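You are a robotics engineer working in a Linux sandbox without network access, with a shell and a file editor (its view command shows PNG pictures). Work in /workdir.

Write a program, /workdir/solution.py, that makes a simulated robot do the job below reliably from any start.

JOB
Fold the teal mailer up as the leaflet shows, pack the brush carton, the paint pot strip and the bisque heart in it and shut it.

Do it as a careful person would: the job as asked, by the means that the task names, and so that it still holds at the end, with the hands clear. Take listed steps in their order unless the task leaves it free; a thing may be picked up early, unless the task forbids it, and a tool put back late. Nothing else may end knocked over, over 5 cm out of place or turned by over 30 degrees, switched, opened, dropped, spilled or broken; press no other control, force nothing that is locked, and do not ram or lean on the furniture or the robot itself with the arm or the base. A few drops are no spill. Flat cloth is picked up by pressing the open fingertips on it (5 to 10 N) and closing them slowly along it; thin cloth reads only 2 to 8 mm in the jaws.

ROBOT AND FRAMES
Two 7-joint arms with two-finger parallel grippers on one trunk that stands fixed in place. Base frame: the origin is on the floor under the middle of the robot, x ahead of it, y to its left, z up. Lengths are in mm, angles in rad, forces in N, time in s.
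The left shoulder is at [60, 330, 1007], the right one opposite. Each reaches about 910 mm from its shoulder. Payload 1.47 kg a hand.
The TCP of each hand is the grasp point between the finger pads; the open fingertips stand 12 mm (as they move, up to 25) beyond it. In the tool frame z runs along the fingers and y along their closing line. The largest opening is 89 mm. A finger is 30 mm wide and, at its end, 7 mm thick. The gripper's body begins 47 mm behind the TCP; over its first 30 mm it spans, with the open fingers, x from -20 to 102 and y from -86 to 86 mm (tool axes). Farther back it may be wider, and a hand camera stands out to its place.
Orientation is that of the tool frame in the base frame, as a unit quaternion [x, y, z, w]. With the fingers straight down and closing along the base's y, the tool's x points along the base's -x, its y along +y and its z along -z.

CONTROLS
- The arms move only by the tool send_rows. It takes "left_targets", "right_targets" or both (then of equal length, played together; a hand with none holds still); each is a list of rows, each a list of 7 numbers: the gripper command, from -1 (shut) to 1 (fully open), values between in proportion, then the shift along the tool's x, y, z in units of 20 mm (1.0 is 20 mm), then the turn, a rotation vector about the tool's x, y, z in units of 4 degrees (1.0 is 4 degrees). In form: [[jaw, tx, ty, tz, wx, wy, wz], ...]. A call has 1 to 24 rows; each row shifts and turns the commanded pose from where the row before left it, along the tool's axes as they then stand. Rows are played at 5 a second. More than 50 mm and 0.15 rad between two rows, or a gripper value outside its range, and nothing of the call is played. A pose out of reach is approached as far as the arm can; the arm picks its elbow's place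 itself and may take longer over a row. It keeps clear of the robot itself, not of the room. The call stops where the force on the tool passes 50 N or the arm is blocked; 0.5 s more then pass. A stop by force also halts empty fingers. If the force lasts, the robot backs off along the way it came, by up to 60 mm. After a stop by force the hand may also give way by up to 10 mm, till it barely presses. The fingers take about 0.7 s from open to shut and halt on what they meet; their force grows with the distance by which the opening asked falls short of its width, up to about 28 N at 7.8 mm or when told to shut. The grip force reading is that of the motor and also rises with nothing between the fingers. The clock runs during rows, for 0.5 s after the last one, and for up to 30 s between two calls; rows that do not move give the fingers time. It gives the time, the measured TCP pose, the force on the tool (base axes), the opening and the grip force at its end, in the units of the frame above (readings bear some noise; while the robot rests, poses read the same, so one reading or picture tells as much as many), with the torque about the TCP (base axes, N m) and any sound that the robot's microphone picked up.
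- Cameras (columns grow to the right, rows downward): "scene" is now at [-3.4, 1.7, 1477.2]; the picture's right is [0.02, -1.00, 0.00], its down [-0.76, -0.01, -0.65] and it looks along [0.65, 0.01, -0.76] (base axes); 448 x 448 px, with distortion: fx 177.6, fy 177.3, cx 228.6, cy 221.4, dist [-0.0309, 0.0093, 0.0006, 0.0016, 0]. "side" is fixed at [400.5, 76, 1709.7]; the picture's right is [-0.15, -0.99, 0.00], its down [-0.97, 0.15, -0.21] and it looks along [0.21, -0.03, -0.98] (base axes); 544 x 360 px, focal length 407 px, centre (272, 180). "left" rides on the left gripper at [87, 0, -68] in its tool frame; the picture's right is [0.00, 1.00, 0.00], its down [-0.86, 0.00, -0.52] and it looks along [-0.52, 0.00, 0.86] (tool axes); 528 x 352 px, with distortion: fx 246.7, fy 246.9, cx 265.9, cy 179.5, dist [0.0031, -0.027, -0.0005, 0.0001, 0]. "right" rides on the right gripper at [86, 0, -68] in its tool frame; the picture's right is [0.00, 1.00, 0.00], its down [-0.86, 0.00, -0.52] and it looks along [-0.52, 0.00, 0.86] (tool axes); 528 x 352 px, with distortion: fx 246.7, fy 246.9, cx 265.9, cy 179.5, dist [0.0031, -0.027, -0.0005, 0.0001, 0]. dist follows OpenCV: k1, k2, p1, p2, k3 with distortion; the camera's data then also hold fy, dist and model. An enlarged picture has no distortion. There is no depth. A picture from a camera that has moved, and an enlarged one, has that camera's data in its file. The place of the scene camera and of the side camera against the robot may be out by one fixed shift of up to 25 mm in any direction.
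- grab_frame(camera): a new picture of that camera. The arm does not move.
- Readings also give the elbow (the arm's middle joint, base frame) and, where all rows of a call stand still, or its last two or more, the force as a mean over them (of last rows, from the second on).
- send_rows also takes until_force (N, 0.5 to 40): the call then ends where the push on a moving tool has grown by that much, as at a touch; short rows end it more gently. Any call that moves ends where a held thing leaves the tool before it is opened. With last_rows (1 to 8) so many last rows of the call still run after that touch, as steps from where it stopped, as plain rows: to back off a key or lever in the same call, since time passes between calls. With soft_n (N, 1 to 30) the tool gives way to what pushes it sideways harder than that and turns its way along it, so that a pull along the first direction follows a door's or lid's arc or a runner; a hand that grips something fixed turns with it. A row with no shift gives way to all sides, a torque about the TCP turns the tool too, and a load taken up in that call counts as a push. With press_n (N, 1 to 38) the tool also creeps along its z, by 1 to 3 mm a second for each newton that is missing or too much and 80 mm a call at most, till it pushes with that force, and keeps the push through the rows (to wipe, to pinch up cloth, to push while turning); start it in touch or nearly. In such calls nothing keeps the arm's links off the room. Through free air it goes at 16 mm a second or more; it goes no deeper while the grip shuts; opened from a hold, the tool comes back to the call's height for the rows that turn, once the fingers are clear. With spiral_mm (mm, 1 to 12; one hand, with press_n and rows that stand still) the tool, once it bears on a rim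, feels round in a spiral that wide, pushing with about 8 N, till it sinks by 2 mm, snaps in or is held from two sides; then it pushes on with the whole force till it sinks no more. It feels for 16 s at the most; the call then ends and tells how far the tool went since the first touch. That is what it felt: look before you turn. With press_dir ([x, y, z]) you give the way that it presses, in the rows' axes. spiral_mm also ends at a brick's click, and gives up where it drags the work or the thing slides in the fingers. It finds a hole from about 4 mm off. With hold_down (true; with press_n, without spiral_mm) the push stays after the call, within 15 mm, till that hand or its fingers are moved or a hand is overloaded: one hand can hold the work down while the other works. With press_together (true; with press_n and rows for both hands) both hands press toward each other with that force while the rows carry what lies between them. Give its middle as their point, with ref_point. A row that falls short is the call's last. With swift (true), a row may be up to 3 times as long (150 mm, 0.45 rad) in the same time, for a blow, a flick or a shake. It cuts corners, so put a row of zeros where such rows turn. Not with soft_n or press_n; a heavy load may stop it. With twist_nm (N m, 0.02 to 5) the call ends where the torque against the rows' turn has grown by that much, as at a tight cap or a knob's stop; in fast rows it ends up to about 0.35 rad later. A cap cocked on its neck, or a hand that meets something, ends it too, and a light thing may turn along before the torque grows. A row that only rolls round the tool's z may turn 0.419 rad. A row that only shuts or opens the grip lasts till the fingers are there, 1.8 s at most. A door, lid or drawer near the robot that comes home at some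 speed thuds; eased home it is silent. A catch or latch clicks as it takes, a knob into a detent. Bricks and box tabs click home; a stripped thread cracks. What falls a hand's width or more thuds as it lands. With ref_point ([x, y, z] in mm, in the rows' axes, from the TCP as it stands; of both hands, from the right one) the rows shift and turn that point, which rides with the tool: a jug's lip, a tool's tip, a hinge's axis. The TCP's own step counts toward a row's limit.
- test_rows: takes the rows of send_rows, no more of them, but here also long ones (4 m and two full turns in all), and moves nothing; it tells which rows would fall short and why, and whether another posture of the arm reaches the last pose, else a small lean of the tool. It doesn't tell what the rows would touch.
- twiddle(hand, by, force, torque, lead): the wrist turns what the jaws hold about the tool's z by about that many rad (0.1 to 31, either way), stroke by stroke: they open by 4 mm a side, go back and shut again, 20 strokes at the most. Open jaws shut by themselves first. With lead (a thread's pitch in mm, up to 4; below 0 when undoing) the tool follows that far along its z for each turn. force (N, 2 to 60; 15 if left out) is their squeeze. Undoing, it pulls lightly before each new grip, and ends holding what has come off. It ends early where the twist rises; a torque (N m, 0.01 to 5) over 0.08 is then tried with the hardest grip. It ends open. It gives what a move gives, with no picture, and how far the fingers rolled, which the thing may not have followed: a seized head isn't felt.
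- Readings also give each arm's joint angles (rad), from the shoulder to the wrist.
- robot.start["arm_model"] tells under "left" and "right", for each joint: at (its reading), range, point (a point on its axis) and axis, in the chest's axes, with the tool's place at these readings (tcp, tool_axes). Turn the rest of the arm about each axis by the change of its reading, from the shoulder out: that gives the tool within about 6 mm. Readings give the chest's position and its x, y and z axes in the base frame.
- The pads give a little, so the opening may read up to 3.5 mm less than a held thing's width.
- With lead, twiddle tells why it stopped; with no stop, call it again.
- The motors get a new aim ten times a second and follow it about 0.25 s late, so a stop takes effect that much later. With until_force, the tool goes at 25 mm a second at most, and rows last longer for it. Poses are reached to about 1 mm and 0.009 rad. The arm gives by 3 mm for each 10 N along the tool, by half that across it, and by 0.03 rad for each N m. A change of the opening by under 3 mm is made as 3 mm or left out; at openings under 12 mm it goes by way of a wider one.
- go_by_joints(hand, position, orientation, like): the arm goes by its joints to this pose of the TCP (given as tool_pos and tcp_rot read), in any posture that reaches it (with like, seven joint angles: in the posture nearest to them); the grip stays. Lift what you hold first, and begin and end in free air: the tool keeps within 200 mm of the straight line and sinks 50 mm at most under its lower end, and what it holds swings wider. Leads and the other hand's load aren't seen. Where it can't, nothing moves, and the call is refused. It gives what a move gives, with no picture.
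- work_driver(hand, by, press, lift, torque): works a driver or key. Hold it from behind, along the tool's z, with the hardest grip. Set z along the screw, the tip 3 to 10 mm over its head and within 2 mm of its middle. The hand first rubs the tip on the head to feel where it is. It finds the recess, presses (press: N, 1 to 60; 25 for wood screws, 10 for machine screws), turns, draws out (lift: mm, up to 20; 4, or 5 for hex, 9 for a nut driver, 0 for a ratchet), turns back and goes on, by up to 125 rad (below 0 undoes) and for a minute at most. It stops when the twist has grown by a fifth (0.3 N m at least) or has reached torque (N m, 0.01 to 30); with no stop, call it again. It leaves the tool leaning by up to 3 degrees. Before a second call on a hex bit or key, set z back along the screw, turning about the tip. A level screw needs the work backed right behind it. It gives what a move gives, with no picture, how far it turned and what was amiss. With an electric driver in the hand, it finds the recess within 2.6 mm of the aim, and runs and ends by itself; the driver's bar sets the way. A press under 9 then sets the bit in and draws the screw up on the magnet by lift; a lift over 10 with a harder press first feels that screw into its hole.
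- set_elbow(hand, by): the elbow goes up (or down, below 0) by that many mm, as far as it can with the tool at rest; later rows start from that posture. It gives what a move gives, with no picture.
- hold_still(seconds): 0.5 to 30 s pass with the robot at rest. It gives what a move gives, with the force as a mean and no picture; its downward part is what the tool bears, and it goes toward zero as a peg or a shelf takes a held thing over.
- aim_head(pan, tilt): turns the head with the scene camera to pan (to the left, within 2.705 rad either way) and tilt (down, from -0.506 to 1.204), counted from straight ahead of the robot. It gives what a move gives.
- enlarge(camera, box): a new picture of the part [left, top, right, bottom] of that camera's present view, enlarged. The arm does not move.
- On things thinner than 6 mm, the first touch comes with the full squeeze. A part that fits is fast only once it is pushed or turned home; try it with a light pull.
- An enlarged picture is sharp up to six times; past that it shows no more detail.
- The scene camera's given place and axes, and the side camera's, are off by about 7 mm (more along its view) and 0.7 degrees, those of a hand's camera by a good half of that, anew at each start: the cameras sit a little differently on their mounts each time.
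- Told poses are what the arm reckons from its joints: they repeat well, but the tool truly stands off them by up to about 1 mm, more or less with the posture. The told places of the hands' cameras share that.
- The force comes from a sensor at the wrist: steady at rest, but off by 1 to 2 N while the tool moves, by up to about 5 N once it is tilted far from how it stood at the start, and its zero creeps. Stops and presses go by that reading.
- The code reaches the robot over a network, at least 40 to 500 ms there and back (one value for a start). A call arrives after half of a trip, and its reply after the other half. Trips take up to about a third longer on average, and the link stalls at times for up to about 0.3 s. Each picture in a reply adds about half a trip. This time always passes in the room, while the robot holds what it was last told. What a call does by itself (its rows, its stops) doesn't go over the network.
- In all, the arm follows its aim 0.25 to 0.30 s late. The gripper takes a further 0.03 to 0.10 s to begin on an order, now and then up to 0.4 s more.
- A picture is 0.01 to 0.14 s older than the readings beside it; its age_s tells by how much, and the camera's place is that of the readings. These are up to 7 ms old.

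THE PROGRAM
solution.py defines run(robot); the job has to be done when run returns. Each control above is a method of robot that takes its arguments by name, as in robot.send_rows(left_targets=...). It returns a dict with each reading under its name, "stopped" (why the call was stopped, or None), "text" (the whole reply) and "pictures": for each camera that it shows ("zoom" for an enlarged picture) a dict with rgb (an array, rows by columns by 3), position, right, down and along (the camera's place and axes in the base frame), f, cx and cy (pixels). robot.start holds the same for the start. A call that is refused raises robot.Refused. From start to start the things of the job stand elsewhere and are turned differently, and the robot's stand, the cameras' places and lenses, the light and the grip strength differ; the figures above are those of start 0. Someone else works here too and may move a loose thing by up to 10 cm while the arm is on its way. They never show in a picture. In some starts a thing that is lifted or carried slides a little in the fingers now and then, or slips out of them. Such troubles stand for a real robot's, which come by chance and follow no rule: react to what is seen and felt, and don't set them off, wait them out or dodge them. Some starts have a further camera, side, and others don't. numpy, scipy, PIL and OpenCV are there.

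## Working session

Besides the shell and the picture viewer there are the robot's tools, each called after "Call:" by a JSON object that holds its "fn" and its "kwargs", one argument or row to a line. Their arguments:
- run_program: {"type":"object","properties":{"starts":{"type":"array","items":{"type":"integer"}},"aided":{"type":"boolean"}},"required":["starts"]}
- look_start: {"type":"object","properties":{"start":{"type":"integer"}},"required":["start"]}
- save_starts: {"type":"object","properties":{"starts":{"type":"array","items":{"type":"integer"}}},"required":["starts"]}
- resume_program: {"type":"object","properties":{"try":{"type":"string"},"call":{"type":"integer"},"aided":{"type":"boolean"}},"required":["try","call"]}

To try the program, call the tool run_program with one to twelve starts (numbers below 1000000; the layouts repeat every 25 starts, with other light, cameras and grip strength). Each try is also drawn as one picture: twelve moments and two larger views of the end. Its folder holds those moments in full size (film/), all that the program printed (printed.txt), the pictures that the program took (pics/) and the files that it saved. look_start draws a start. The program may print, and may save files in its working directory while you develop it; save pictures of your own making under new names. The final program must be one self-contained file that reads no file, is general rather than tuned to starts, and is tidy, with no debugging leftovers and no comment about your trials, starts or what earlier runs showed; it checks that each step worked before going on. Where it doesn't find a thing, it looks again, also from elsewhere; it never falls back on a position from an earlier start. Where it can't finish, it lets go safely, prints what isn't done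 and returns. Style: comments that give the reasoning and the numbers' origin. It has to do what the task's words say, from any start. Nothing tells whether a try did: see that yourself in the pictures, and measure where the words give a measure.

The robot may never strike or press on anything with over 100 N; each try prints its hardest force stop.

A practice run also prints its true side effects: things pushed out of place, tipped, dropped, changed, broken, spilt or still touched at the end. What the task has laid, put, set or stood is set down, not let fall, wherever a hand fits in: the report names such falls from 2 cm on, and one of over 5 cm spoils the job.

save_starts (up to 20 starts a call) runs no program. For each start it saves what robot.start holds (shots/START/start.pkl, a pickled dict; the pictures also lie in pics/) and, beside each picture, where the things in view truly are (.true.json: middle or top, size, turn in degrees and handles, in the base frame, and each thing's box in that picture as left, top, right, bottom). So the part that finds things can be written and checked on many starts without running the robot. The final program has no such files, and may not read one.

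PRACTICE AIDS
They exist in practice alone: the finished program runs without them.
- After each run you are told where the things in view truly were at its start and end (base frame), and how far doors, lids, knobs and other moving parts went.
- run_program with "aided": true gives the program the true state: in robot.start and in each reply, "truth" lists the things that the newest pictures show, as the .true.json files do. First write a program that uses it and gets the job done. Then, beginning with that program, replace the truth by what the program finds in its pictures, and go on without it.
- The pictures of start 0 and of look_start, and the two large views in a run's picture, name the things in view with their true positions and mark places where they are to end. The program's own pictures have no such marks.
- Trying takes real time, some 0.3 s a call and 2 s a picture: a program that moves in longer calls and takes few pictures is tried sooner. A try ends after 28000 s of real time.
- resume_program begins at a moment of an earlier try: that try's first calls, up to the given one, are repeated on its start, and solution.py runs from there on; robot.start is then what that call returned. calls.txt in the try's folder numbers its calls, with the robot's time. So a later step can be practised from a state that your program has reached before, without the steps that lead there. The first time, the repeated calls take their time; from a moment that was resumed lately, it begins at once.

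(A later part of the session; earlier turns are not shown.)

```bash
cd /workdir; cat lib1.py
```

```text
import numpy as np, pickle
from scipy.spatial.transform import Rotation as Rot
def unit(v): v=np.asarray(v,float); return v/np.linalg.norm(v)
def rz(d): return Rot.from_euler('z',d,degrees=True).as_matrix()
def az(d): return np.array([np.cos(np.radians(d)),np.sin(np.radians(d)),0])
def orient(spin,lx,ly):
    """spin: azimuth of the camera side; (lx,ly): lean of the body in degrees toward +x,+y"""
    x=az(spin); z=np.array([0,0,-1.]); R=np.column_stack([x,np.cross(z,x),z])
    return Rot.from_rotvec(np.radians([-ly,lx,0])).as_matrix()@R
def params(R,near):
    up=-R[:,2]; a=np.degrees(np.arccos(np.clip(up[2],-1,1))); n=np.hypot(up[0],up[1])
    lx,ly=(up[:2]/n*a) if n>1e-9 else (0,0)
    x=Rot.from_rotvec(np.radians([ly,-lx,0])).as_matrix()@R[:,0]
    s=np.degrees(np.arctan2(x[1],x[0])); s+=360*np.round((near-s)/360)
    return np.array([s,lx,ly])
def tiplen(w):
    a=np.arcsin(np.clip((w/2-8.9)/55,-1,1)); return 55*np.cos(a)-29.8
SH={'front wall':'F','back wall':'B','lid':'LID','tuck flap':'T','left front ear':'lfe','right front ear':'rfe','left back ear':'lbe','right back ear':'rbe','left outer wall':'lo','right outer wall':'ro','left wall top':'lt','right wall top':'rt','left inner wall':'li','right inner wall':'ri','left lid wing':'lw','right lid wing':'rw'}
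def truth(r):
    th={t['name']:t for t in r.get('truth',[])}
    m=th.get('teal mailer')
    s='' if m is None else f"M{[int(v) for v in m['centre']]} {m['yaw']+90:.0f} t{m['tilt']} "
    return s+' '.join(f"{v}={th['teal mailer '+k]['now']:.0f}" for k,v in SH.items() if 'teal mailer '+k in th and abs(th['teal mailer '+k]['now'])>0.4)
ARM0={'left': {'at': [0.68871, -0.26215, -0.24906, 2.11342, -0.06685, 1.28264, -2.67454], 'range': [[-3.05433, 3.05433], [-2.02458, 2.05949], [-3.05433, 3.05433], [-0.05236, 3.15905], [-3.05433, 3.05433], [-1.65806, 3.10669], [-3.05433, 3.05433]], 'point': [[60.0, 330.0, 0.0], [60.0, 330.0, 0.0], [1.4, 378.2, 283.0], [47.5, 357.0, 296.2], [362.8, 204.0, 273.2], [362.8, 204.0, 273.2], [430.7, 169.8, 176.2]], 'axis': [[0.0, 0.0, -1.0], [0.6355, 0.7721, 0.0], [0.2001, -0.1647, -0.9658], [0.4321, 0.8996, -0.0639], [-0.8564, 0.4315, 0.2837], [0.45, 0.893, 0.0001], [-0.0005, 0.0001, 1.0]], 'tcp': [430.8, 169.7, 26.4], 'tool_axes': [[-1.0, -0.0004, -0.0005], [-0.0004, 1.0, -0.0001], [0.0005, -0.0001, -1.0]]}, 'right': {'at': [1.43536, -0.44209, -0.87057, 2.13017, -0.344, 1.32296, -2.4398], 'range': [[-3.05433, 3.05433], [-2.02458, 2.05949], [-3.05433, 3.05433], [-0.05236, 3.15905], [-3.05433, 3.05433], [-1.65806, 3.10669], [-3.05433, 3.05433]], 'point': [[60.0, -330.0, 0.0], [60.0, -330.0, 0.0], [43.1, -454.2, 264.8], [87.0, -429.3, 279.3], [370.9, -223.1, 265.8], [370.9, -223.1, 265.8], [428.8, -174.0, 168.7]], 'axis': [[0.0, 0.0, 1.0], [-0.9908, 0.1351, 0.0], [-0.0578, -0.4239, 0.9038], [-0.5452, 0.7718, 0.3272], [0.7395, 0.6266, -0.2459], [-0.6464, 0.763, 0.0003], [-0.0006, -0.0002, -1.0]], 'tcp': [428.7, -174.0, 18.9], 'tool_axes': [[-1.0, -0.0011, 0.0006], [-0.0011, 1.0, -0.0002], [-0.0006, -0.0002, -1.0]]}}
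def fk(m,j):
    R=np.eye(3); t=np.zeros(3); pts=[];axs=[]
    for p,a,d in zip(np.array(m['point']),np.array(m['axis']),np.array(j)-m['at']):
        pts.append(R@p+t); axs.append(R@a)
        Q=Rot.from_rotvec(a*d).as_matrix(); t=R@(p-Q@p)+t; R=R@Q
    return R@m['tcp']+t,R@np.array(m['tool_axes']).T,np.array(pts),np.array(axs)
def track(m,j,p,R):
    for _i in range(8):
        t,Q,pts,ax=fk(m,j); e=np.r_[(p-t)/1000,Rot.from_matrix(R@Q.T).as_rotvec()]; J=np.vstack([np.cross(ax,t-pts).T/1000,ax.T])
        if np.abs(e).max()<1e-4: break
        d=J.T@np.linalg.solve(J@J.T+1e-5*np.eye(6),e); j=j+d*min(1,0.3/np.abs(d).max())
    return j,J
def swivel(m,j):
    pts=fk(m,j)[2]; u=unit(pts[5]-pts[0]); side=unit(np.cross([0,0,1],u)); e=pts[3]-pts[0]
    return np.degrees(np.arctan2(e@side,e@np.cross(u,side)))*np.sign(pts[0][1])
class Bot:
    """state per hand: [x,y,z of fingertip, spin,lx,ly, opening] in the base frame"""
    def __init__(s,robot):
        s.r=robot; s.last=robot.start; s.q={}
        for h,sg in(('left',1),('right',-1)):
            j7=s.last[h+'_joint angles'][6]
            w=s.last[h+'_grip_width']
            s.q[h]=np.array([0,0,0,180+sg*np.degrees(j7+2.6),0,0,w if w>2 else 0]); s.sync(h)
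        s.o=np.array([0,0,750.]); s.yaw=0; s.edge=430; s.A={}; s.log=[]
        s.cams={k:v for k,v in robot.start.get('pictures',{}).items() if k in('scene','side')}
    def sync(s,h):
        R=Rot.from_quat(s.last[h+'_tcp_rot']).as_matrix(); q=s.q[h]
        q[:3]=np.array(s.last[h+'_tool_pos'])+R[:,2]*tiplen(q[6]); q[3:6]=params(R,q[3])
    def aid(s):
        if not any(t['name']=='teal mailer' for t in s.last.get('truth',[])): s.last={**s.last,'truth':s.r.grab_frame(camera='side')['truth']}
        m={t['name']:t for t in s.last['truth']}['teal mailer']; s.o=np.array([*m['centre'][:2],750.]); s.yaw=m['yaw']+90
    def base(s,b):
        R=rz(s.yaw); return np.array([*(s.o+R@b[:3]),b[3]+s.yaw,*(R[:2,:2]@b[4:6]),b[6]])
    def box(s,q):
        R=rz(-s.yaw); return np.array([*(R@(q[:3]-s.o)),q[3]-s.yaw,*(R[:2,:2]@q[4:6]),q[6]])
    def at(s,h): return s.box(s.q[h])
    def full(s,prev,w):
        b=prev.copy()
        for i,v in enumerate(w):
            if v is not None: b[i]=v
        return b
    def tcp(s,q):
        R=orient(*q[3:6]); return q[:3]-R[:,2]*tiplen(q[6]),R
    def exp(s,**a): pass
    def check(s,seq,c,kw): pass
    def move(s,left=None,right=None,step=35,turn=7,c=0,**kw):
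        """each: list of waypoints (x,y,z,spin,lx,ly,w) in the box frame; None keeps"""
        ways={h:w for h,w in(('left',left),('right',right)) if w is not None}
        ways={h:(w if isinstance(w,list) else [w]) for h,w in ways.items()}
        N=max(map(len,ways.values())); seq={h:[s.q[h].copy()] for h in ways}
        for i in range(N):
            tg={h:s.base(s.full(s.box(seq[h][-1]),w[i] if i<len(w) else ())) for h,w in ways.items()}
            n=1
            for h in ways:
                a,b=seq[h][-1],tg[h]; d=b-a
                n=max(n,np.linalg.norm(d[:3])/step,(abs(d[3])+np.linalg.norm(d[4:6]))/turn,abs(d[6])/max(step,3))
            n=int(np.ceil(n-1e-6))
            for h in ways:
                a=seq[h][-1]; seq[h]+=[a+(tg[h]-a)*(k+1)/n for k in range(n)]
        for h in ways:
            for q in seq[h]:
                p,R=s.tcp(q); k=59+27*np.sin(np.pi/2*q[6]/89)
                P=np.array([(x,y,z) for x,a,z in((102,17,-53),(130,17,-80),(130,17,-126),(8,k,-54),(-8,k,-54),(37,56,-90),(-37,56,-90),(26,54,-58),(-26,54,-58)) for y in(-a,a)])@R.T+p
                if ((P[:,2]<753)&(P[:,0]>s.edge-3)).any(): print('GUARD',h,s.box(q).round()); raise SystemExit
        s.check(seq,c,kw)
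        rows={}
        for h in ways:
            P=[s.tcp(q) for q in seq[h]]
            rows[h]=[[float(v) for v in(np.clip(q[6]/44.4-1,-1,1),*(R0.T@(p1-p0)/20),*(np.degrees(Rot.from_matrix(R0.T@R1).as_rotvec())/4))] for (p0,R0),(p1,R1),q in zip(P,P[1:],seq[h][1:])]
        n=len(next(iter(rows.values())))
        for i in range(0,n,24):
            s.last=s.r.send_rows(**{h+'_targets':r[i:i+24] for h,r in rows.items()},**kw)
            for h in ways: s.q[h]=seq[h][min(i+24,n)].copy(); s.log.append((h,s.last.get('time'),list(s.last[h+'_joint angles'])))
            if s.last['stopped']:
                if 'as was asked' not in s.last['stopped']: print('STOP',s.last['stopped'][:200])
                for h in ways: s.sync(h)
                return s.last
        for h in ways:
            e=np.linalg.norm(s.tcp(s.q[h])[0]-s.last[h+'_tool_pos'])
            if e>1.5 and np.linalg.norm(s.last[h+'_force'])<2 and 'press_n' not in kw: s.sync(h)
            if e>7: print('SHORT',h,round(e,1),s.last[h+'_joint angles'],s.last[h+'_elbow'],[l for l in s.last['text'].split('\n') if ':' not in l or 'short' in l])
            if e>25: raise SystemExit
        return s.last
    def L(s,*w,**kw): return s.move(left=list(w) if isinstance(w[0],tuple) else [w],**kw)
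    def R(s,*w,**kw): return s.move(right=list(w) if isinstance(w[0],tuple) else [w],**kw)
    def H(s,h,*w,**kw): return s.move(**{h:list(w) if isinstance(w[0],tuple) else [w]},**kw)
    def press(s,h,n,d=(0,0,-1),rows=5):
        R=orient(*s.q[h][3:6]); j=float(np.clip(s.q[h][6]/44.4-1,-1,1))
        s.last=s.r.send_rows(**{h+'_targets':[[j,0,0,0,0,0,0]]*rows},press_n=n,press_dir=[float(v) for v in R.T@rz(s.yaw)@np.array(d,float)],hold_down=True); s.sync(h)
    def elbow(s,h,goal):
        m=ARM0[h]; j=np.array(s.last[h+'_joint angles']); p,R=fk(m,j)[:2]; way=[j]; a0=swivel(m,j)
        if abs(a0-goal)<8: return
        for i in range(300):
            a=swivel(m,j)
            if abs(a-goal)<2: break
            n=np.linalg.svd(track(m,j,p,R)[1])[2][-1]*0.04
            j=track(m,j+n*np.sign((swivel(m,j+n*0.1)-a)*(goal-a)),p,R)[0]
            if np.abs(j-way[-1]).max()>0.6: way.append(j)
        if np.abs(j-way[-1]).max()>0.1: way.append(j)
        P,Q=s.tcp(s.q[h])
        for j in way[1:]: s.last=s.r.go_by_joints(hand=h,position=P.tolist(),orientation=Rot.from_matrix(Q).as_quat().tolist(),like=j.tolist())
        s.log.append((h,s.last.get('time'),list(s.last[h+'_joint angles'])))
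        s.say(f"elbow {a0:.0f}>{swivel(m,s.last[h+'_joint angles']):.0f} in {len(way)-1}",h[0])
    def still(s,t=0.5): s.last=s.r.hold_still(seconds=t)
    def meas(s,h):
        r=s.last; R=Rot.from_quat(r[h+'_tcp_rot']).as_matrix()
        return rz(-s.yaw)@(np.array(r[h+'_tool_pos'])+R[:,2]*tiplen(r[h+'_grip_width'])-s.o)
    def force(s,h): return rz(-s.yaw)@np.array(s.last.get(h+'_mean force',s.last[h+'_force']))
    def say(s,tag,hs='lr'):
        r=s.last; out=['%.0f'%r.get('time',0),tag]
        for h in('left','right'):
            if h[0] in hs: out.append(f"{h[0]}({' '.join('%.1f'%v for v in s.meas(h))}) F({' '.join('%.1f'%v for v in s.force(h))})")
        snd=[l for l in r['text'].split('\n') if 'sound' in l or 'heard' in l or 'click' in l]
        print(*out,truth(r),*snd); s.note()
    def note(s): s.A.update({SH[t['name'][12:]]:t['now'] for t in s.last.get('truth',[]) if t['name'][12:] in SH})
    def zoom(s,cam='scene',p=(0,0,20),half=150):
        if cam not in s.cams: s.cams[cam]=s.r.grab_frame(camera=cam)['pictures'][cam]
        z=s.cams[cam]
        d=s.o+rz(s.yaw)@np.array(p,float)-z['position']; k=z['f']/(d@z['along'])
        u=z['cx']+k*(d@z['right']); v=z['cy']+k*(d@z['down']); w=half*k
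        r=s.r.enlarge(camera=cam,box=[int(u-w),int(v-w),int(u+w),int(v+w)]); s.last={**s.last,'truth':r.get('truth',[])}; return r
    def snap(s,cam):
        r=s.r.grab_frame(camera=cam); s.last={**s.last,'truth':r.get('truth',[])}; return r['pictures'][cam]
_=None
TIPPTS=np.array([(x,y,0) for x in(-15,15) for y in(-7,7)]+[(x,y,-10) for x in(-10,10) for y in(-15,15)],float)
def touch(p,n,spin,lx,ly):
    """tip state such that the shut fingertip touches the plane through p (normal n toward the finger)"""
    n=unit(n); P=TIPPTS@orient(spin,lx,ly).T
    return (*(np.array(p,float)-n*(P@n).min()),spin,lx,ly)
def wall(a,r,y,spin,lx,ly,g=1):
    t=np.radians(a); n=np.array([g*np.sin(t),0,-np.cos(t)])
    return touch(np.array([g*(45.5+r*np.cos(t)),y,1.5+r*np.sin(t)])+1.5*n,n,spin,lx,ly)
def swing(q,pt,axis,a,b=None):
    """state q carried about a hinge by a degrees, the hand itself turning by b"""
    f=lambda d:Rot.from_rotvec(np.radians(d)*np.array(axis,float)).as_matrix()
    return (*(np.array(pt)+f(a)@(np.array(q[:3])-pt)),*params(f(a if b is None else b)@orient(*q[3:6]),q[3]))
```

```bash
cd /workdir; cat steps.py
```

```text
def cage(B,edge,yt=None):
    B.aid(); o0,y0=B.o.copy(),B.yaw; B.elbow('left',25); B.elbow('right',20)
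    B.move(left=(106.5,114,120,450,0,0,0),right=(106.5,-114,120,-90,0,0,0),turn=8)
    B.move(left=(_,_,8),right=(_,_,8))
    for h in('left','right'):
        B.H(h,_,_,-4,until_force=2,step=2); B.say('touch',h[0])
    zl,zr=B.at('left')[2],B.at('right')[2]
    o1=np.array([edge+60,o0[1] if yt is None else yt,750.])
    n=int(max(abs(y0)/5,np.linalg.norm(o1-o0)/15))+1
    W={'left':[],'right':[]}
    for k in np.arange(1,n+1)/n:
        for h,g,sp,z in(('left',1,450,zl),('right',-1,-90,zr)):
            p=rz(-y0)@(k*(o1-o0))+rz(-k*y0)@[106.5,114*g,z+0.3]
            W[h].append((*p,sp-k*y0))
    B.move(**W,step=3,turn=1.2); B.say('dragged')
    B.move(left=(_,_,60),right=(_,_,60)); B.aid(); B.say('up'); print(B.o,B.yaw)
def hold(B,h,q,n=28):
    B.H(h,*q[:2],q[2]+12,*q[3:]); B.H(h,_,_,q[2]-12,until_force=15,step=3); B.press(h,n); B.say('hold',h[0])
def angle(B,h,g):
    P=TIPPTS[:4]@orient(*B.at(h)[3:6]).T+B.meas(h); x=g*P[:,0]-45.5; z=P[:,2]-1.5
    return np.degrees(np.arctan2(z,x)+np.arcsin(1.5/np.hypot(x,z))).max()
def over(B,h,g,goal,w):
    a=goal
    for i in range(4):
        B.H(h,*wall(a,*w,g=g),step=3,c=1); B.snap(h); got=angle(B,h,g); B.say(f'cmd {a:.0f} got {got:.0f}',h[0])
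        if got>goal-1.5: break
        a+=goal-got
def back1(B):
    B.move(left=(152,170,70,270,0,45,0),right=(-107,-25,40,180,0,0,0),turn=8); B.elbow('left',50); B.elbow('right',25)
    B.R(_,_,6,c=1); B.R(_,_,-8,step=2,c=1); B.L(152,150,24,270,0,72,c=1); q0=(152,60,24,270,0,72); B.L(*q0,c=1); B.say('under')
    B.R(_,_,8,step=3,c=1); B.say('rest')
    way=[wall(a,107,60,*w) for a,w in((35,(248,6,83)),(45,(240,10,83)),(57,(228,14,81)),(70,(217,18,77)),(90,(205,20,72)),(105,(200,20,67)),(120,(200,18,60)),(140,(200,14,50)))]
    B.L(*way[0],step=8,turn=4,c=1); B.say('raised')
    B.R((_,_,45),(-18,-10,55,180,-58,-18)); hold(B,'right',(-18,-10,22))
    B.L(*way[1:],step=12,c=1); B.snap('left'); B.say('B1')
    B.L(*way[-2:0:-1],step=20,c=1); B.exp(B=66,lw=3)
    B.L((_,170),(135,170,70,360,10,35),(118,140,42,360,22,33),(110,40,42),turn=8); B.snap('left'); B.say('free'); B.aid()
def back2(B,goal=152):
    B.L(*[wall(*w) for w in[(70,50,38,360,22,33),(95,48,35,360,20,30),(115,46,30,360,12,25),(135,46,25,360,5,20)]],step=8,c=1); B.snap('left'); B.say('B135')
    B.L(*wall(160,46,25,360,0,20),step=4,c=1); B.still(5); B.snap('left'); B.say('over')
    B.L(*[wall(a,46,30,360,l,25) for a,l in((135,5),(115,12),(95,20),(75,23))],step=10,c=1); B.exp(B=88)
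    B.L((95,70,70,360,15,30),(110,200,90)); let(B,'right'); B.R(-60,-20,70,180,-30,-10); B.snap('left'); B.say('free'); B.aid()
def let(B,h):
    B.H(h,_,_,B.at(h)[2]+22,c=1,step=12); B.sync(h)
def front1(B):
    B.move(left=(60,220,100,270,0,35),right=(-90,-70,120,180,-10,0),turn=8); B.elbow('left',55); B.elbow('right',20)
    B.move(left=[(-5,190,100,180,-5,35),(-5,45,50)],right=[(-120,-70,120,0,-10,0),(-125,-30,50,0,-42,-10)],turn=8); hold(B,'left',(-5,45,12))
    B.R((-123,-30,-30),(-98,-30,-30))
    w=(-30,0,-44,-10)
    B.R(*[wall(a,r,*w,g=-1) for a,r in[(-8,51),(10,50),(30,48),(50,44),(75,39),(100,38)]],step=8,c=1); B.snap('right'); B.say('F1'); print(B.last['right_joint angles'])
    B.R(*[wall(a,r,*w,g=-1) for a,r in((75,39),(50,42),(30,44))],step=15,c=1); B.exp(F=52); let(B,'left'); B.snap('right'); B.say('free'); B.aid()
def front2(B,goal=152):
    hold(B,'left',(22,58,12,180,-12,45)); w=(-20,0,-44,-10)
    B.R(*[wall(a,r,*w,g=-1) for a,r in((45,42),(70,39),(95,38),(115,38),(135,39))],step=8,c=1); B.snap('right'); B.say('F135')
    B.R(*wall(154,39,*w,g=-1),step=4,c=1); B.still(5); B.snap('right'); B.say('over')
    B.R(*[wall(a,38,*w,g=-1) for a in(135,115,95,75)],step=10,c=1); B.exp(F=88)
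    B.R(-100,-40,90,0,-30,-10); let(B,'left'); B.L(0,130,100,180,-5,35); B.snap('right'); B.say('free'); B.aid()
HS={1:'left',-1:'right'}
def sp(s,a): return a if s>0 else 360-a
def grab(B,s):
    h=HS[s]; w=(sp(s,450),0,27*s)
    B.H(h,-49,55*s,115,*w,36,turn=8); B.elbow(h,25); B.H(h,-47,28*s,17); B.H(h,*[_]*6,0,step=10,c=1); B.snap(h); B.say(f'grab w{B.last[h+"_grip_width"]}',h[0])
def carry(B,s,x,y,yaw):
    h=HS[s]; q=B.at(h); q[0]=-45.5; B.o=np.array([x,y,750.]); B.yaw=yaw
    B.H(h,*q,step=12,turn=4,c=1); B.snap(h); B.say('carried',h[0])
def drop(B,s):
    h=HS[s]; B.H(h,*[_]*6,30,c=1); B.H(h,_,60*s,115); B.H(h,-45,170*s,130,sp(s,340),0,30*s,0,turn=8)
def ear(B,s,g,over):
    h=HS[s]; w=(sp(s,270),0,68*s)
    def P(e,r,d=0):
        t=np.radians(e); n=np.array([g*np.cos(t),s*np.sin(t),0])
        return touch(np.array([g*(46.5+d-r*np.sin(t)),s*(80+r*np.cos(t)),21])+1.5*n,n,*w)
    B.H(h,(-72,135*s,21),(-72,109*s,21))
    def Q(e,x):
        a,b=np.array(P(e,0)),np.array(P(e,1)); return tuple(a+(b-a)*(x-a[0])/(b[0]-a[0]))
    way=[P(45,32),Q(65,18),Q(78,14),Q(80,21),Q(90,24),Q(105,26),Q(125,27),Q(145,27.5),P(165,32,over/2),P(172,36,over)] if g>0 else [P(45,30),P(65,29),P(90,23),P(112,22),P(145,32,over/2),P(172,36,over)]
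    B.H(h,(55*g,109*s),*way[:1],step=8,c=1); B.snap(h); B.say('e45')
    if g>0: B.H(h,*way[1:4],step=8,c=1); B.snap(h); B.say('e82')
    B.H(h,*way[4 if g>0 else 1:],step=8,c=1); B.still(1.5); B.snap(h); B.say('e')
    B.H(h,*way[-2:0:-1],c=1,step=15); B.exp(**{h[0]+'fb'[g>0]+'e':90}); B.H(h,_,135*s); B.snap(h); B.say('free',h[0])
def bear(B,s):
    h=HS[s]; w=(sp(s,270),0,68*s)
    def J(i,o,y): return ((i+o)/2,y*s,21,*w,o-i)
    def go(*q,step=8):
        for k in range(3):
            if not B.H(h,*q,step=step,c=1)['stopped']: break
    B.H(h,(0,140*s,24,*w,0),(80,134*s,21),(85,109*s,21))
    go((55,109*s),(32,111*s)); B.snap(h); B.say('e45')
    go((18,102*s),(14,94*s),(21,93.5*s)); B.snap(h); B.say('e80')
    go(J(22,59,92),J(26,59,86),J(29,58,76)); B.snap(h); B.say('e115')
    go(J(32,51,68)); go(J(34,49,54)); B.snap(h); B.say('e160')
    go(J(44,44,54),step=20); B.snap(h); B.say(f'pinch w{B.last[h+"_grip_width"]}'); B.exp(**{h[0]+'be':95})
    go(J(33,49,54),step=20); go(J(30,49,70),J(26,49.5,92),step=12); B.H(h,(_,134*s),(_,_,_,_,_,_,0)); B.snap(h); B.say('free',h[0])
def ears(B,s,x,y,yb,yf):
    h=HS[s]; carry(B,-s,x,y,yf)
    B.H(h,-20,170*s,110,sp(s,270),0,40*s,0,turn=8); B.elbow(h,50 if s>0 else 30); B.H(h,-40,145*s,40,_,_,68*s,turn=8)
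    ear(B,s,-1,0)
    if yb!=yf: carry(B,-s,x,y,yb)
    bear(B,s)
    B.H(h,(0,140*s,30),(-20,190*s,100,_,_,45*s))
def nudge(B,s):
    h=HS[s]; B.exp(B=72)
    B.H(h,(0,150*s,40,sp(s,270),0,68*s,0),(88,150*s,24),(88,64*s)); B.H(h,52.5,step=8,c=1); B.snap(h); B.say('nudged',h[0]); B.exp(B=87); B.H(h,75,step=12,c=1)
    B.H(h,(_,150*s),(0,190*s,100,_,_,45*s)); B.snap(h); B.say('back')
def side(B,s,X=-8):
    h=HS[s]; o=HS[-s]; q=tuple(B.at(o)[:6])
    def P(a,r,l):
        t=np.radians(a); n=np.array([0,s*np.sin(t),-np.cos(t)])
        return touch(np.array([X,s*(83.2+r*np.cos(t)),1.5+r*np.sin(t)])+1.5*n,n,180,0,l*s)
    B.H(h,-20,190*s,100,sp(s,270),0,45*s,0,turn=8); B.elbow(h,55 if s>0 else 35)
    B.H(h,(X,215*s,90,180,0,45*s,0),(X,225*s,30,180,0,52*s),turn=8)
    B.H(o,*swing(q,(0,-83.2*s,0),(s,0,0),14),step=5,turn=3,c=1); B.snap(h); B.say('rolled')
    B.H(h,X,176*s,18,c=1,step=15)
    B.move(**{o:q,h:P(25,100,52)},step=5,turn=2,c=1); B.snap(h); B.say('o25')
    B.H(h,P(45,98,54),P(60,96,55),P(75,95,55),P(88,94,55),step=8,c=1); B.snap(h); B.say('o88')
    def J(I,O,w=None):
        d=np.subtract(O,I); c=np.add(O,I)/2
        return (X,c[0]*s,c[1],180,0,s*np.degrees(np.arctan2(-d[1],d[0])),np.hypot(*d) if w is None else w)
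    for I,O in(((88,92),(117,51)),((66,91),(93,50)),((53,78),(85.5,46)),((45,60),(85,42)),((47,43),(85,36)),((54,28),(85,28)),((56,19),(85.5,19)),((67,19),(85,19))):
        for k in range(3):
            if not B.H(h,*J(I,O),step=5,turn=4,c=1)['stopped']: break
    B.H(h,_,80*s,_,_,_,_,0,step=30,c=1); B.snap(h); B.say(f'shut w{B.last[h+"_grip_width"]}',h[0])
    B.exp(**{h[0]+k:90 for k in'oti'}); y=abs(B.meas(h)[1])-4.6
    B.H(h,(_,s*(y+15),_,_,_,_,24),step=4,c=1); B.H(h,_,_,9,step=2,c=1); B.snap(h); B.say('wiped')
    B.H(h,_,s*(y+5),c=1,step=5); B.H(h,_,_,78)
    B.H(h,0,79*s,68,_,_,_,0)
    for n in(6,10): B.H(h,_,_,45,until_force=n,step=2,c=1); B.snap(h); B.say('press',h[0])
    B.H(h,-10,_,110); B.snap(h); B.say('free')
def walls(B,edge,yc):
    x=edge+110; yl=max(85,yc+40); yr=max(85,yc+80)
    grab(B,-1); ears(B,1,x,yl,10,10); drop(B,-1); B.snap('right'); B.aid()
    grab(B,1); ears(B,-1,x,yr,-28,-20); side(B,-1); B.R(-30,-170,130,_,0,-25); drop(B,1); B.snap('left'); B.aid()
    grab(B,-1); carry(B,-1,x,yl,10); side(B,1)
class Lid:
    def __init__(L,b,lid):
        L.h=np.array([45.5+57.4*np.cos(np.radians(b)),0,1.5+57.4*np.sin(np.radians(b))]); L.t=90-b-lid
    def __call__(L,q):
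        """q: tip state against an upright lid whose middle plane is x=0, with z from the flat blank's X"""
        p=swing((q[0],q[1],q[2]-102.9,*q[3:6]),np.zeros(3),(0,1,0),L.t)
        return (*(np.array(p[:3])+L.h),*p[3:],q[6] if len(q)>6 else 0)
U=140
def clamp(B,L,s):
    h=HS[s]; w=(sp(s,270),0,68*s)
    B.H(h,L((-5,175*s,U+90,sp(s,270),0,50*s,60)),L((-5,140*s,U+25,*w,60)),turn=8); B.H(h,L((-2,50*s,U,*w,60)))
    B.H(h,L((0,50*s,U,*w,0)),step=12,c=1); B.snap(h); B.say(f'clamp w{B.last[h+"_grip_width"]}',h[0])
def unclamp(B,L,s,w=50):
    h=HS[s]; B.H(h,*[_]*6,w,c=1); B.H(h,L((0,140*s,U+25,sp(s,270),0,68*s,w)),c=1,step=20)
def wing(B,L,s):
    h=HS[s]; w=(sp(s,270),0,68*s)
    def P(e,r):
        t=np.radians(e); n=np.array([np.cos(t),s*np.sin(t),0])
        return L(touch(np.array([-r*np.sin(t),s*(72+r*np.cos(t)),U])+1.5*n,n,*w))
    def J(i,o,y): return L((-(i+o)/2,y*s,U,*w,i-o))
    B.H(h,L((30,145*s,U+12,*w)),L((30,101*s,U+8,*w)),turn=8)
    B.H(h,L((0,101*s,U+8,*w)),P(45,24),step=8,c=1); B.snap(h); B.say('w45')
    B.H(h,P(70,25),P(88,26),step=8,c=1); B.H(h,J(26,-8,80),step=8,c=1); B.snap(h); B.say('w90')
    for q in(J(23,-6,64),J(14,-5,52)):
        for k in range(3):
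            if not B.H(h,*q,step=6,c=1)['stopped']: break
    B.H(h,*J(1.5,1.5,50),step=20,c=1); B.snap(h); B.say(f'w w{B.last[h+"_grip_width"]}'); B.exp(**{h[0]+'w':172})
def flap(B,L,s,goal):
    h=HS[s]; w=(sp(s,450),-L.t-5,15*s)
    def P(e,r):
        t=np.radians(e); n=np.array([np.cos(t),0,np.sin(t)])
        return L(touch(np.array([-r*np.sin(t),10*s,190.3+r*np.cos(t)])+1.5*n,n,*w))
    B.H(h,L((0,170*s,260,sp(s,330),-L.t,30*s)),L((42,10*s,280,*w)),L((42,10*s,220,*w)),turn=8)
    way=[P(e,r) for e,r in((45,26),(70,30),(90,32),(110,32),(130,32)) if e<goal-5]+[P(goal,32)]
    B.H(h,L((5,10*s,220,*w)),way[0],step=8,c=1); B.snap(h); B.say('t45')
    B.H(h,*way[1:],step=8,c=1); B.snap(h); B.say('t')
    B.H(h,*way[-2::-1],step=15,c=1); B.exp(T=0.56*goal); B.H(h,L((-10,10*s,270,*w))); B.snap(h); B.say('free')
def flaps(B,goal):
    B.zoom('scene',(30,0,80),130); B.note(); B.aid(); L=Lid(B.A.get('B',88),B.A.get('LID',0)); print('lid',B.A)
    if B.A.get('B',88)<85: raise SystemExit
    clamp(B,L,1); B.R(L((10,-190,U+80,90,0,-50)),turn=8); wing(B,L,-1); unclamp(B,L,1); wing(B,L,1); unclamp(B,L,1,60); B.exp(lw=90)
    flap(B,L,1,goal); B.L(L((-40,170,280,450,-L.t,20))); B.zoom('scene',(30,0,80),130); B.say('flaps')
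def crease(B):
    q=(1.5*-1,-50,U,90,0,-68,0)
    B.R(*[Lid(*a)(q) for a in((90,-4),(90,10),(90,25),(90,40))],step=8,turn=4,c=1); B.snap('right'); B.say('lid40','r')
    B.R(*[Lid(*a)(q) for a in((90,30),(89,22))],step=10,c=1); unclamp(B,Lid(89,22),-1,30); B.exp(rw=90,B=89,LID=22); B.R(-10,-200,170); B.zoom('scene',(30,0,80),130); B.say('free','r'); B.aid()
def shut(B,b=89,fs=(60,88,114,113,104)):
    H=np.array([45.5+57.4*np.cos(np.radians(b)),1.5+57.4*np.sin(np.radians(b))])
    def d(a): t=np.radians(a); return np.array([-np.cos(t),np.sin(t)]),np.array([np.sin(t),np.cos(t)])
    def O(phi,r=61): u,n=d(phi); return H+r*u+1.5*n
    def I(phi,f,r): u,n=d(phi-f); return H+87.4*d(phi)[0]+r*u+1.5*n
    def V(o,i): c=(o+i)/2; e=o-i; return (c[0],5,c[1],450,np.degrees(np.arctan2(-e[1],e[0])),0,np.hypot(*e))
    def W(o,l,w): return V(o,o+w*d(l)[0])
    def rep(t): B.snap('right'); B.say(t)
    def go(*q):
        for k in range(3):
            if not B.L(*q,step=5,turn=4,c=1)['stopped']: break
    q=(5,-93.5,66,-90,0,-8)
    B.move(left=[(40,150,230,450,0,10,85),(H[0]-40,5,220,450,10,0,85)],right=[(0,-150,130,-90,0,-20,0),(5,-105,100,-90,0,-8)],turn=8); hold(B,'right',q,25)
    B.L(*W(O(70)+[16,0],10,85)); B.snap('left'); B.say('over')
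    go(W(O(70),10,85),W(O(60),14,85),W(O(52),18,85)); rep('52')
    for phi,f,r in zip((52,47,41,33,24),fs,(28,26,24,22,19)): go(V(O(phi),I(phi,f,r))); rep(f'{phi},{f}')
    go(W(O(22),22,55)); rep('22'); go(W(O(14),22,55),W(O(5),22,55)); rep('5')
    B.L(_,_,B.at('left')[2]-10,until_force=3,step=1); rep('press'); B.exp(LID=90,T=90); B.still(2); rep('dwell')
    B.L(_,_,120,step=8,c=1); rep('off'); let(B,'right'); B.R(_,-130,130); B.still(10); B.L(0,200,150); B.zoom('scene',(0,0,50),110); B.say('free')
def item(B,h,name,turn,lean,w,goal):
    keep=B.o,B.yaw
    t={t['name']:t for t in B.r.grab_frame(camera='side')['truth']+B.r.grab_frame(camera='scene')['truth']+B.r.grab_frame(camera=h)['truth']}[name] if hasattr(B,'cams') and B.cams else dict(zip(('centre','yaw'),{'b':((738,-177),134),'p':((717,236),-71),'i':((645,-281),4)}[name[0] if name[1]!='i' else 'i']))
    p=np.array([*t['centre'][:2],750.]); s=t['yaw']+turn; l=lean*az(s)[:2]
    def G(z,w): return tuple(B.box(np.array([p[0],p[1],750+z,s,*l,w])))
    B.H(h,G(110,w),turn=8); B.snap(h); B.H(h,G(30,w)); B.snap(h); B.H(h,G(5+lean/5,w),step=8); B.H(h,G(5+lean/5,0)[:6]+(w-20 if w>80 else 35,),step=30); B.say(f'picked w{B.last[h+"_grip_width"]} f{B.last[h+"_gripper_force"]}',h[0])
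    wh=B.last[h+'_grip_width']; z0=B.meas(h)[2]; dz=z0-B.at(h)[2]
    B.H(h,_,_,85-dz); B.H(h,(_,(270 if h=='left' else -270),_,270 if h=='left' else 90),(-30,_,_,180,-lean,0),(goal[0],goal[1]),turn=8); B.snap(h); B.say(f'over w{B.last[h+"_grip_width"]}',h[0])
    B.H(h,_,_,goal[2]+z0+8-dz,step=12,c=1); B.say('above',h[0]); B.H(h,_,_,goal[2]+z0-4-dz,until_force=4,step=2,c=1); B.say('down '+str(B.last['stopped']),h[0])
    B.H(h,*[_]*6,min(88.8,wh+8),step=30,c=1); B.H(h,_,_,90,step=12,c=1); B.snap(h); B.H(h,-10,(190 if h=='left' else -190),110)
def pack(B):
    item(B,'left','paint pot strip',450,0,88.8,(-23,0,3))
    item(B,'right','brush carton',-90,0,88.8,(10,0,3))
    item(B,'right','bisque heart',90,0,70,(-6,0,19))
    B.zoom('scene',(0,0,30),110); B.say('packed')
def dwelltest(B):
    B.aid(); W=lambda a,l:wall(a,46,25,360,l,25)
    for a,t in((135,0),(135,3),(135,10),(135,30),(150,1),(150,10),(150,30)):
        B.L(W(115,12),W(135,5),W(a,3),step=8,c=1); B.snap('left'); B.say(f'at {a}','l')
        if t: B.still(t); B.snap('left'); B.say(f'after {t}','l')
        B.L(W(135,5),W(115,12),W(95,20),W(78,23),W(64,28),step=10,c=1); B.snap('left'); B.say('  released',''); B.still(5); B.snap('left'); B.say('  +5s','')
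    B.still(30); B.snap('left'); B.say('  +30s','')
```

```bash
cd /workdir; cat dry.py model.py vis.py
```

```text
"""dry run: python3 dry.py 'back1(B);back2(B)' ; prints near misses of free moves"""
import sys,inspect,numpy as np
import chk
exec(open('lib1.py').read()); exec(open('steps.py').read())
JS=int(sys.argv[2]) if len(sys.argv)>2 else 0
class Fake:
    def __init__(s):
        s.p={'left':np.array([431,170,1033.]),'right':np.array([429,-174,1026.])}; s.R={h:orient(180,0,0) for h in s.p}; s.w={h:88.8 for h in s.p}; s.j={h:np.array(ARM0[h]['at']) for h in s.p}; s.J={}; s.start=s.rep()
    def rep(s):
        r={'stopped':None,'text':'','pictures':{}}
        for h in s.p: r.update({h+'_tool_pos':s.p[h].copy(),h+'_tcp_rot':Rot.from_matrix(s.R[h]).as_quat(),h+'_force':[0,0,0],h+'_grip_width':s.w[h],h+'_joint angles':list(s.j[h]),h+'_gripper_force':0,h+'_elbow':0})
        return r
    def send_rows(s,**k):
        for h in s.p:
            for r in k.get(h+'_targets',[]):
                s.p[h]=s.p[h]+s.R[h]@r[1:4]*20; s.R[h]=s.R[h]@Rot.from_rotvec(np.radians(r[4:])*4).as_matrix(); s.w[h]=(r[0]+1)*44.4
                if JS:
                    s.j[h]=track(ARM0[h],s.j[h],s.p[h]-[0,0,1007],s.R[h])[0]
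                    fr=[f.function for f in inspect.stack(0) if f.function not in('send_rows','check','move','L','R','H','<listcomp>','hold','go','let','press')][0]
                    if not s.seg[h] or s.seg[h][-1][0]!=fr: s.seg[h].append((fr,[]))
                    s.seg[h][-1][1].append(s.j[h])
        return s.rep()
    seg={'left':[],'right':[]}
    def go_by_joints(s,hand,like,**k): s.j[hand]=np.array(like); return s.rep()
    def report(s):
        for h in s.seg:
            m=ARM0[h]; lo,hi=np.array(m['range']).T
            for fr,js in s.seg[h]:
                js=np.array(js); mg=np.minimum(js-lo,hi-js).min(0); sw=[swivel(m,j) for j in js[::2]]; el=np.array([fk(m,j)[2][3] for j in js[::2]])
                bad=' '.join(f'J{i+1}:{mg[i]:.2f}' for i in range(7) if mg[i]<0.45)
                if bad or min(sw)<-35 or JS>1: print(h[0],f'{fr:8s} sw {sw[0]:.0f}[{min(sw):.0f}..{max(sw):.0f}] |y|>{np.abs(el[:,1]).min():.0f} J6 {js[:,5].min():.1f}',bad,js[-1].round(1).tolist())
    def grab_frame(s,**k): return {}
    def hold_still(s,**k): return s.rep()
class Dry(Bot):
    ang={}; lim=5; yc=48
    def aid(s): pass
    def snap(s,*a): pass
    def zoom(s,*a): pass
    def say(s,*a): pass
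    def exp(s,**a): s.ang={**s.ang,**a}
    def check(s,seq,c,kw):
        if JS: return
        fr=[f for f in inspect.stack() if f.function not in('check','move','L','R','H','<listcomp>','hold')][0]
        if 'until_force' in kw:
            for h in seq:
                low=min(P[:,2].min() for P in chk.place(s.box(seq[h][-1])).values())
                if low<3:
                    for q in seq[h][1:]: q[2]=max(q[2],seq[h][-1][2]+3-low)
            return
        worst={}
        for h in seq:
            o='left' if h=='right' else 'right'
            for i in range(1,len(seq[h])):
              for k in(0.5,1):
                q=s.box(seq[h][i-1]*(1-k)+k*seq[h][i]); qo=s.box(seq[o][i] if o in seq else s.q[o])
                items=[] if c else [(t.split(':')[0],float(t.split(':')[1])) for t in chk.near(q,s.ang,s.lim,s.edge-s.o[0],s.yaw)]
                if k==1 and np.linalg.norm(q[:3]-qo[:3])<330:
                    d,n=chk.apart(q,qo)
                    if d<20: items.append(('HANDS '+n,d))
                if h=='right':
                    P=np.vstack(list(chk.place(s.base(q)).values())); lo=np.array([s.edge+35,s.yc-470,750]); hi=np.array([s.edge+135,s.yc-398,925]); d=np.linalg.norm(np.maximum(np.maximum(lo-P,P-hi),0),axis=1).min()
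                    if d<40: items.append(('POST',d))
                r=chk.reach(h,s.base(q)-[0,0,750,0,0,0,0],(0,0))
                if r>610: items.append(('reach',-r))
                if r<270: items.append(('NEAR',r))
                for n,d in items:
                    if (h,n) not in worst or d<worst[h,n][0]: worst[h,n]=(d,q)
        if worst:
            h,_n=min(worst,key=lambda k:worst[k][0])
            print(f'{fr.function}:{fr.lineno}',' '.join(f'{h[0]}:{n}={d:.0f}' for (h,n),(d,q) in worst.items()),'@',worst[h,_n][1].round().astype(int).tolist())
B=Dry(Fake()); B.o=np.array([490,50,750.])
exec(sys.argv[1])
if JS: B.r.report()
import numpy as np
from scipy.spatial.transform import Rotation as Rot
def _sym(half): return half+[(x,-y) for x,y in half[::-1]]
_EAR=[(48.5,80),(48.5,116),(50,119),(53,120),(83.5,120),(98.4,95),(99,80)]
_WING=[(104.8,72),(105.5,77.5),(108,85),(113,94),(121.5,103.5),(131,112),(141.8,119),(165.5,119),(182,72)]
PANELS={
 'floor':(None,None,None,_sym([(-45.5,83.2),(45.5,83.2)])),
 'F':('floor',(-45.5,0),(0,1),_sym([(-90.7,0.01),(-94,7.8),(-101.7,11),(-101.7,80),(-45.5,80)])),
 'B':('floor',(45.5,0),(0,-1),_sym([(45.5,80),(102.9,80)])),
 'LID':('B',(102.9,0),(0,-1),_sym([(102.9,72),(190.3,72)])),
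 'T':('LID',(190.3,0),(0,-1),_sym([(190.3,66.5),(220,66.5),(229,64),(236,57.5),(239,48)])),
}
for _s,_g in(('l',1),('r',-1)):
    _m=lambda P,k=1:[(k*x,_g*y) for x,y in P]
    PANELS[_s+'fe']=('F',(0,80*_g),(_g,0),_m(_EAR,-1))
    PANELS[_s+'be']=('B',(0,80*_g),(_g,0),_m(_EAR))
    PANELS[_s+'o']=('floor',(0,83.2*_g),(_g,0),_m([(-46.5,83.2),(46.5,83.2),(46.5,140.3),(-46.5,140.3)]))
    PANELS[_s+'t']=(_s+'o',(0,140.3*_g),(_g,0),_m([(-42.3,140.3),(42.3,140.3),(42,147.1),(-42,147.1)]))
    PANELS[_s+'i']=(_s+'t',(0,147.1*_g),(_g,0),_m([(-42,147.1),(42,147.1),(39.2,200.7),(-39.2,200.7)]))
    PANELS[_s+'w']=('LID',(0,72*_g),(_g,0),_m(_WING))
def frames(ang):
    T={}
    for n,(par,pt,ax,_) in PANELS.items():
        if par is None: T[n]=(np.eye(3),np.zeros(3)); continue
        R=Rot.from_rotvec(np.radians(ang.get(n,0))*np.array([*ax,0.])).as_matrix(); p=np.array([*pt,1.5])
        Rp,tp=T[par]; T[n]=(Rp@R,Rp@(p-R@p)+tp)
    return T
def on(ang,n,x,y,z=1.5):
    R,t=frames(ang)[n]; return R@np.array([x,y,z],float)+t
import numpy as np,cv2,json,glob,pickle
from PIL import Image
def loadpic(f):
    c=json.load(open(f[:-4]+'.json')); c={k:(np.array(v) if isinstance(v,list) else v) for k,v in c.items()}
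    c['rgb']=np.array(Image.open(f).convert('RGB')); return c
def proj(c,P):
    d=np.asarray(P,float)-c['position']; z=d@c['along']; x=d@c['right']/z; y=d@c['down']/z
    if c.get('dist') is not None:
        k1,k2,p1,p2,k3=c['dist']; r=x*x+y*y; g=1+r*(k1+r*(k2+r*k3))
        x,y=x*g+2*p1*x*y+p2*(r+2*x*x),y*g+p1*(r+2*y*y)+2*p2*x*y
    return np.stack([c['cx']+c['f']*x,c['cy']+c.get('fy',c['f'])*y],-1)
def ortho(c,o,yaw,xr,yr,res,z=0):
    X,Y=np.meshgrid(np.arange(xr[1],xr[0],-res),np.arange(yr[1],yr[0],-res),indexing='ij')
    a=np.radians(yaw); P=np.stack([o[0]+X*np.cos(a)-Y*np.sin(a),o[1]+X*np.sin(a)+Y*np.cos(a),0*X+750+z],-1)
    uv=proj(c,P).astype(np.float32)-0.5
    return cv2.remap(c['rgb'],uv[...,0],uv[...,1],cv2.INTER_CUBIC)
def things(s):
    th={}
    for f in glob.glob(f'shots/{s}/pics/*.true.json'):
        for t in json.load(open(f))['things']: th[t['name']]=t
    return th
```

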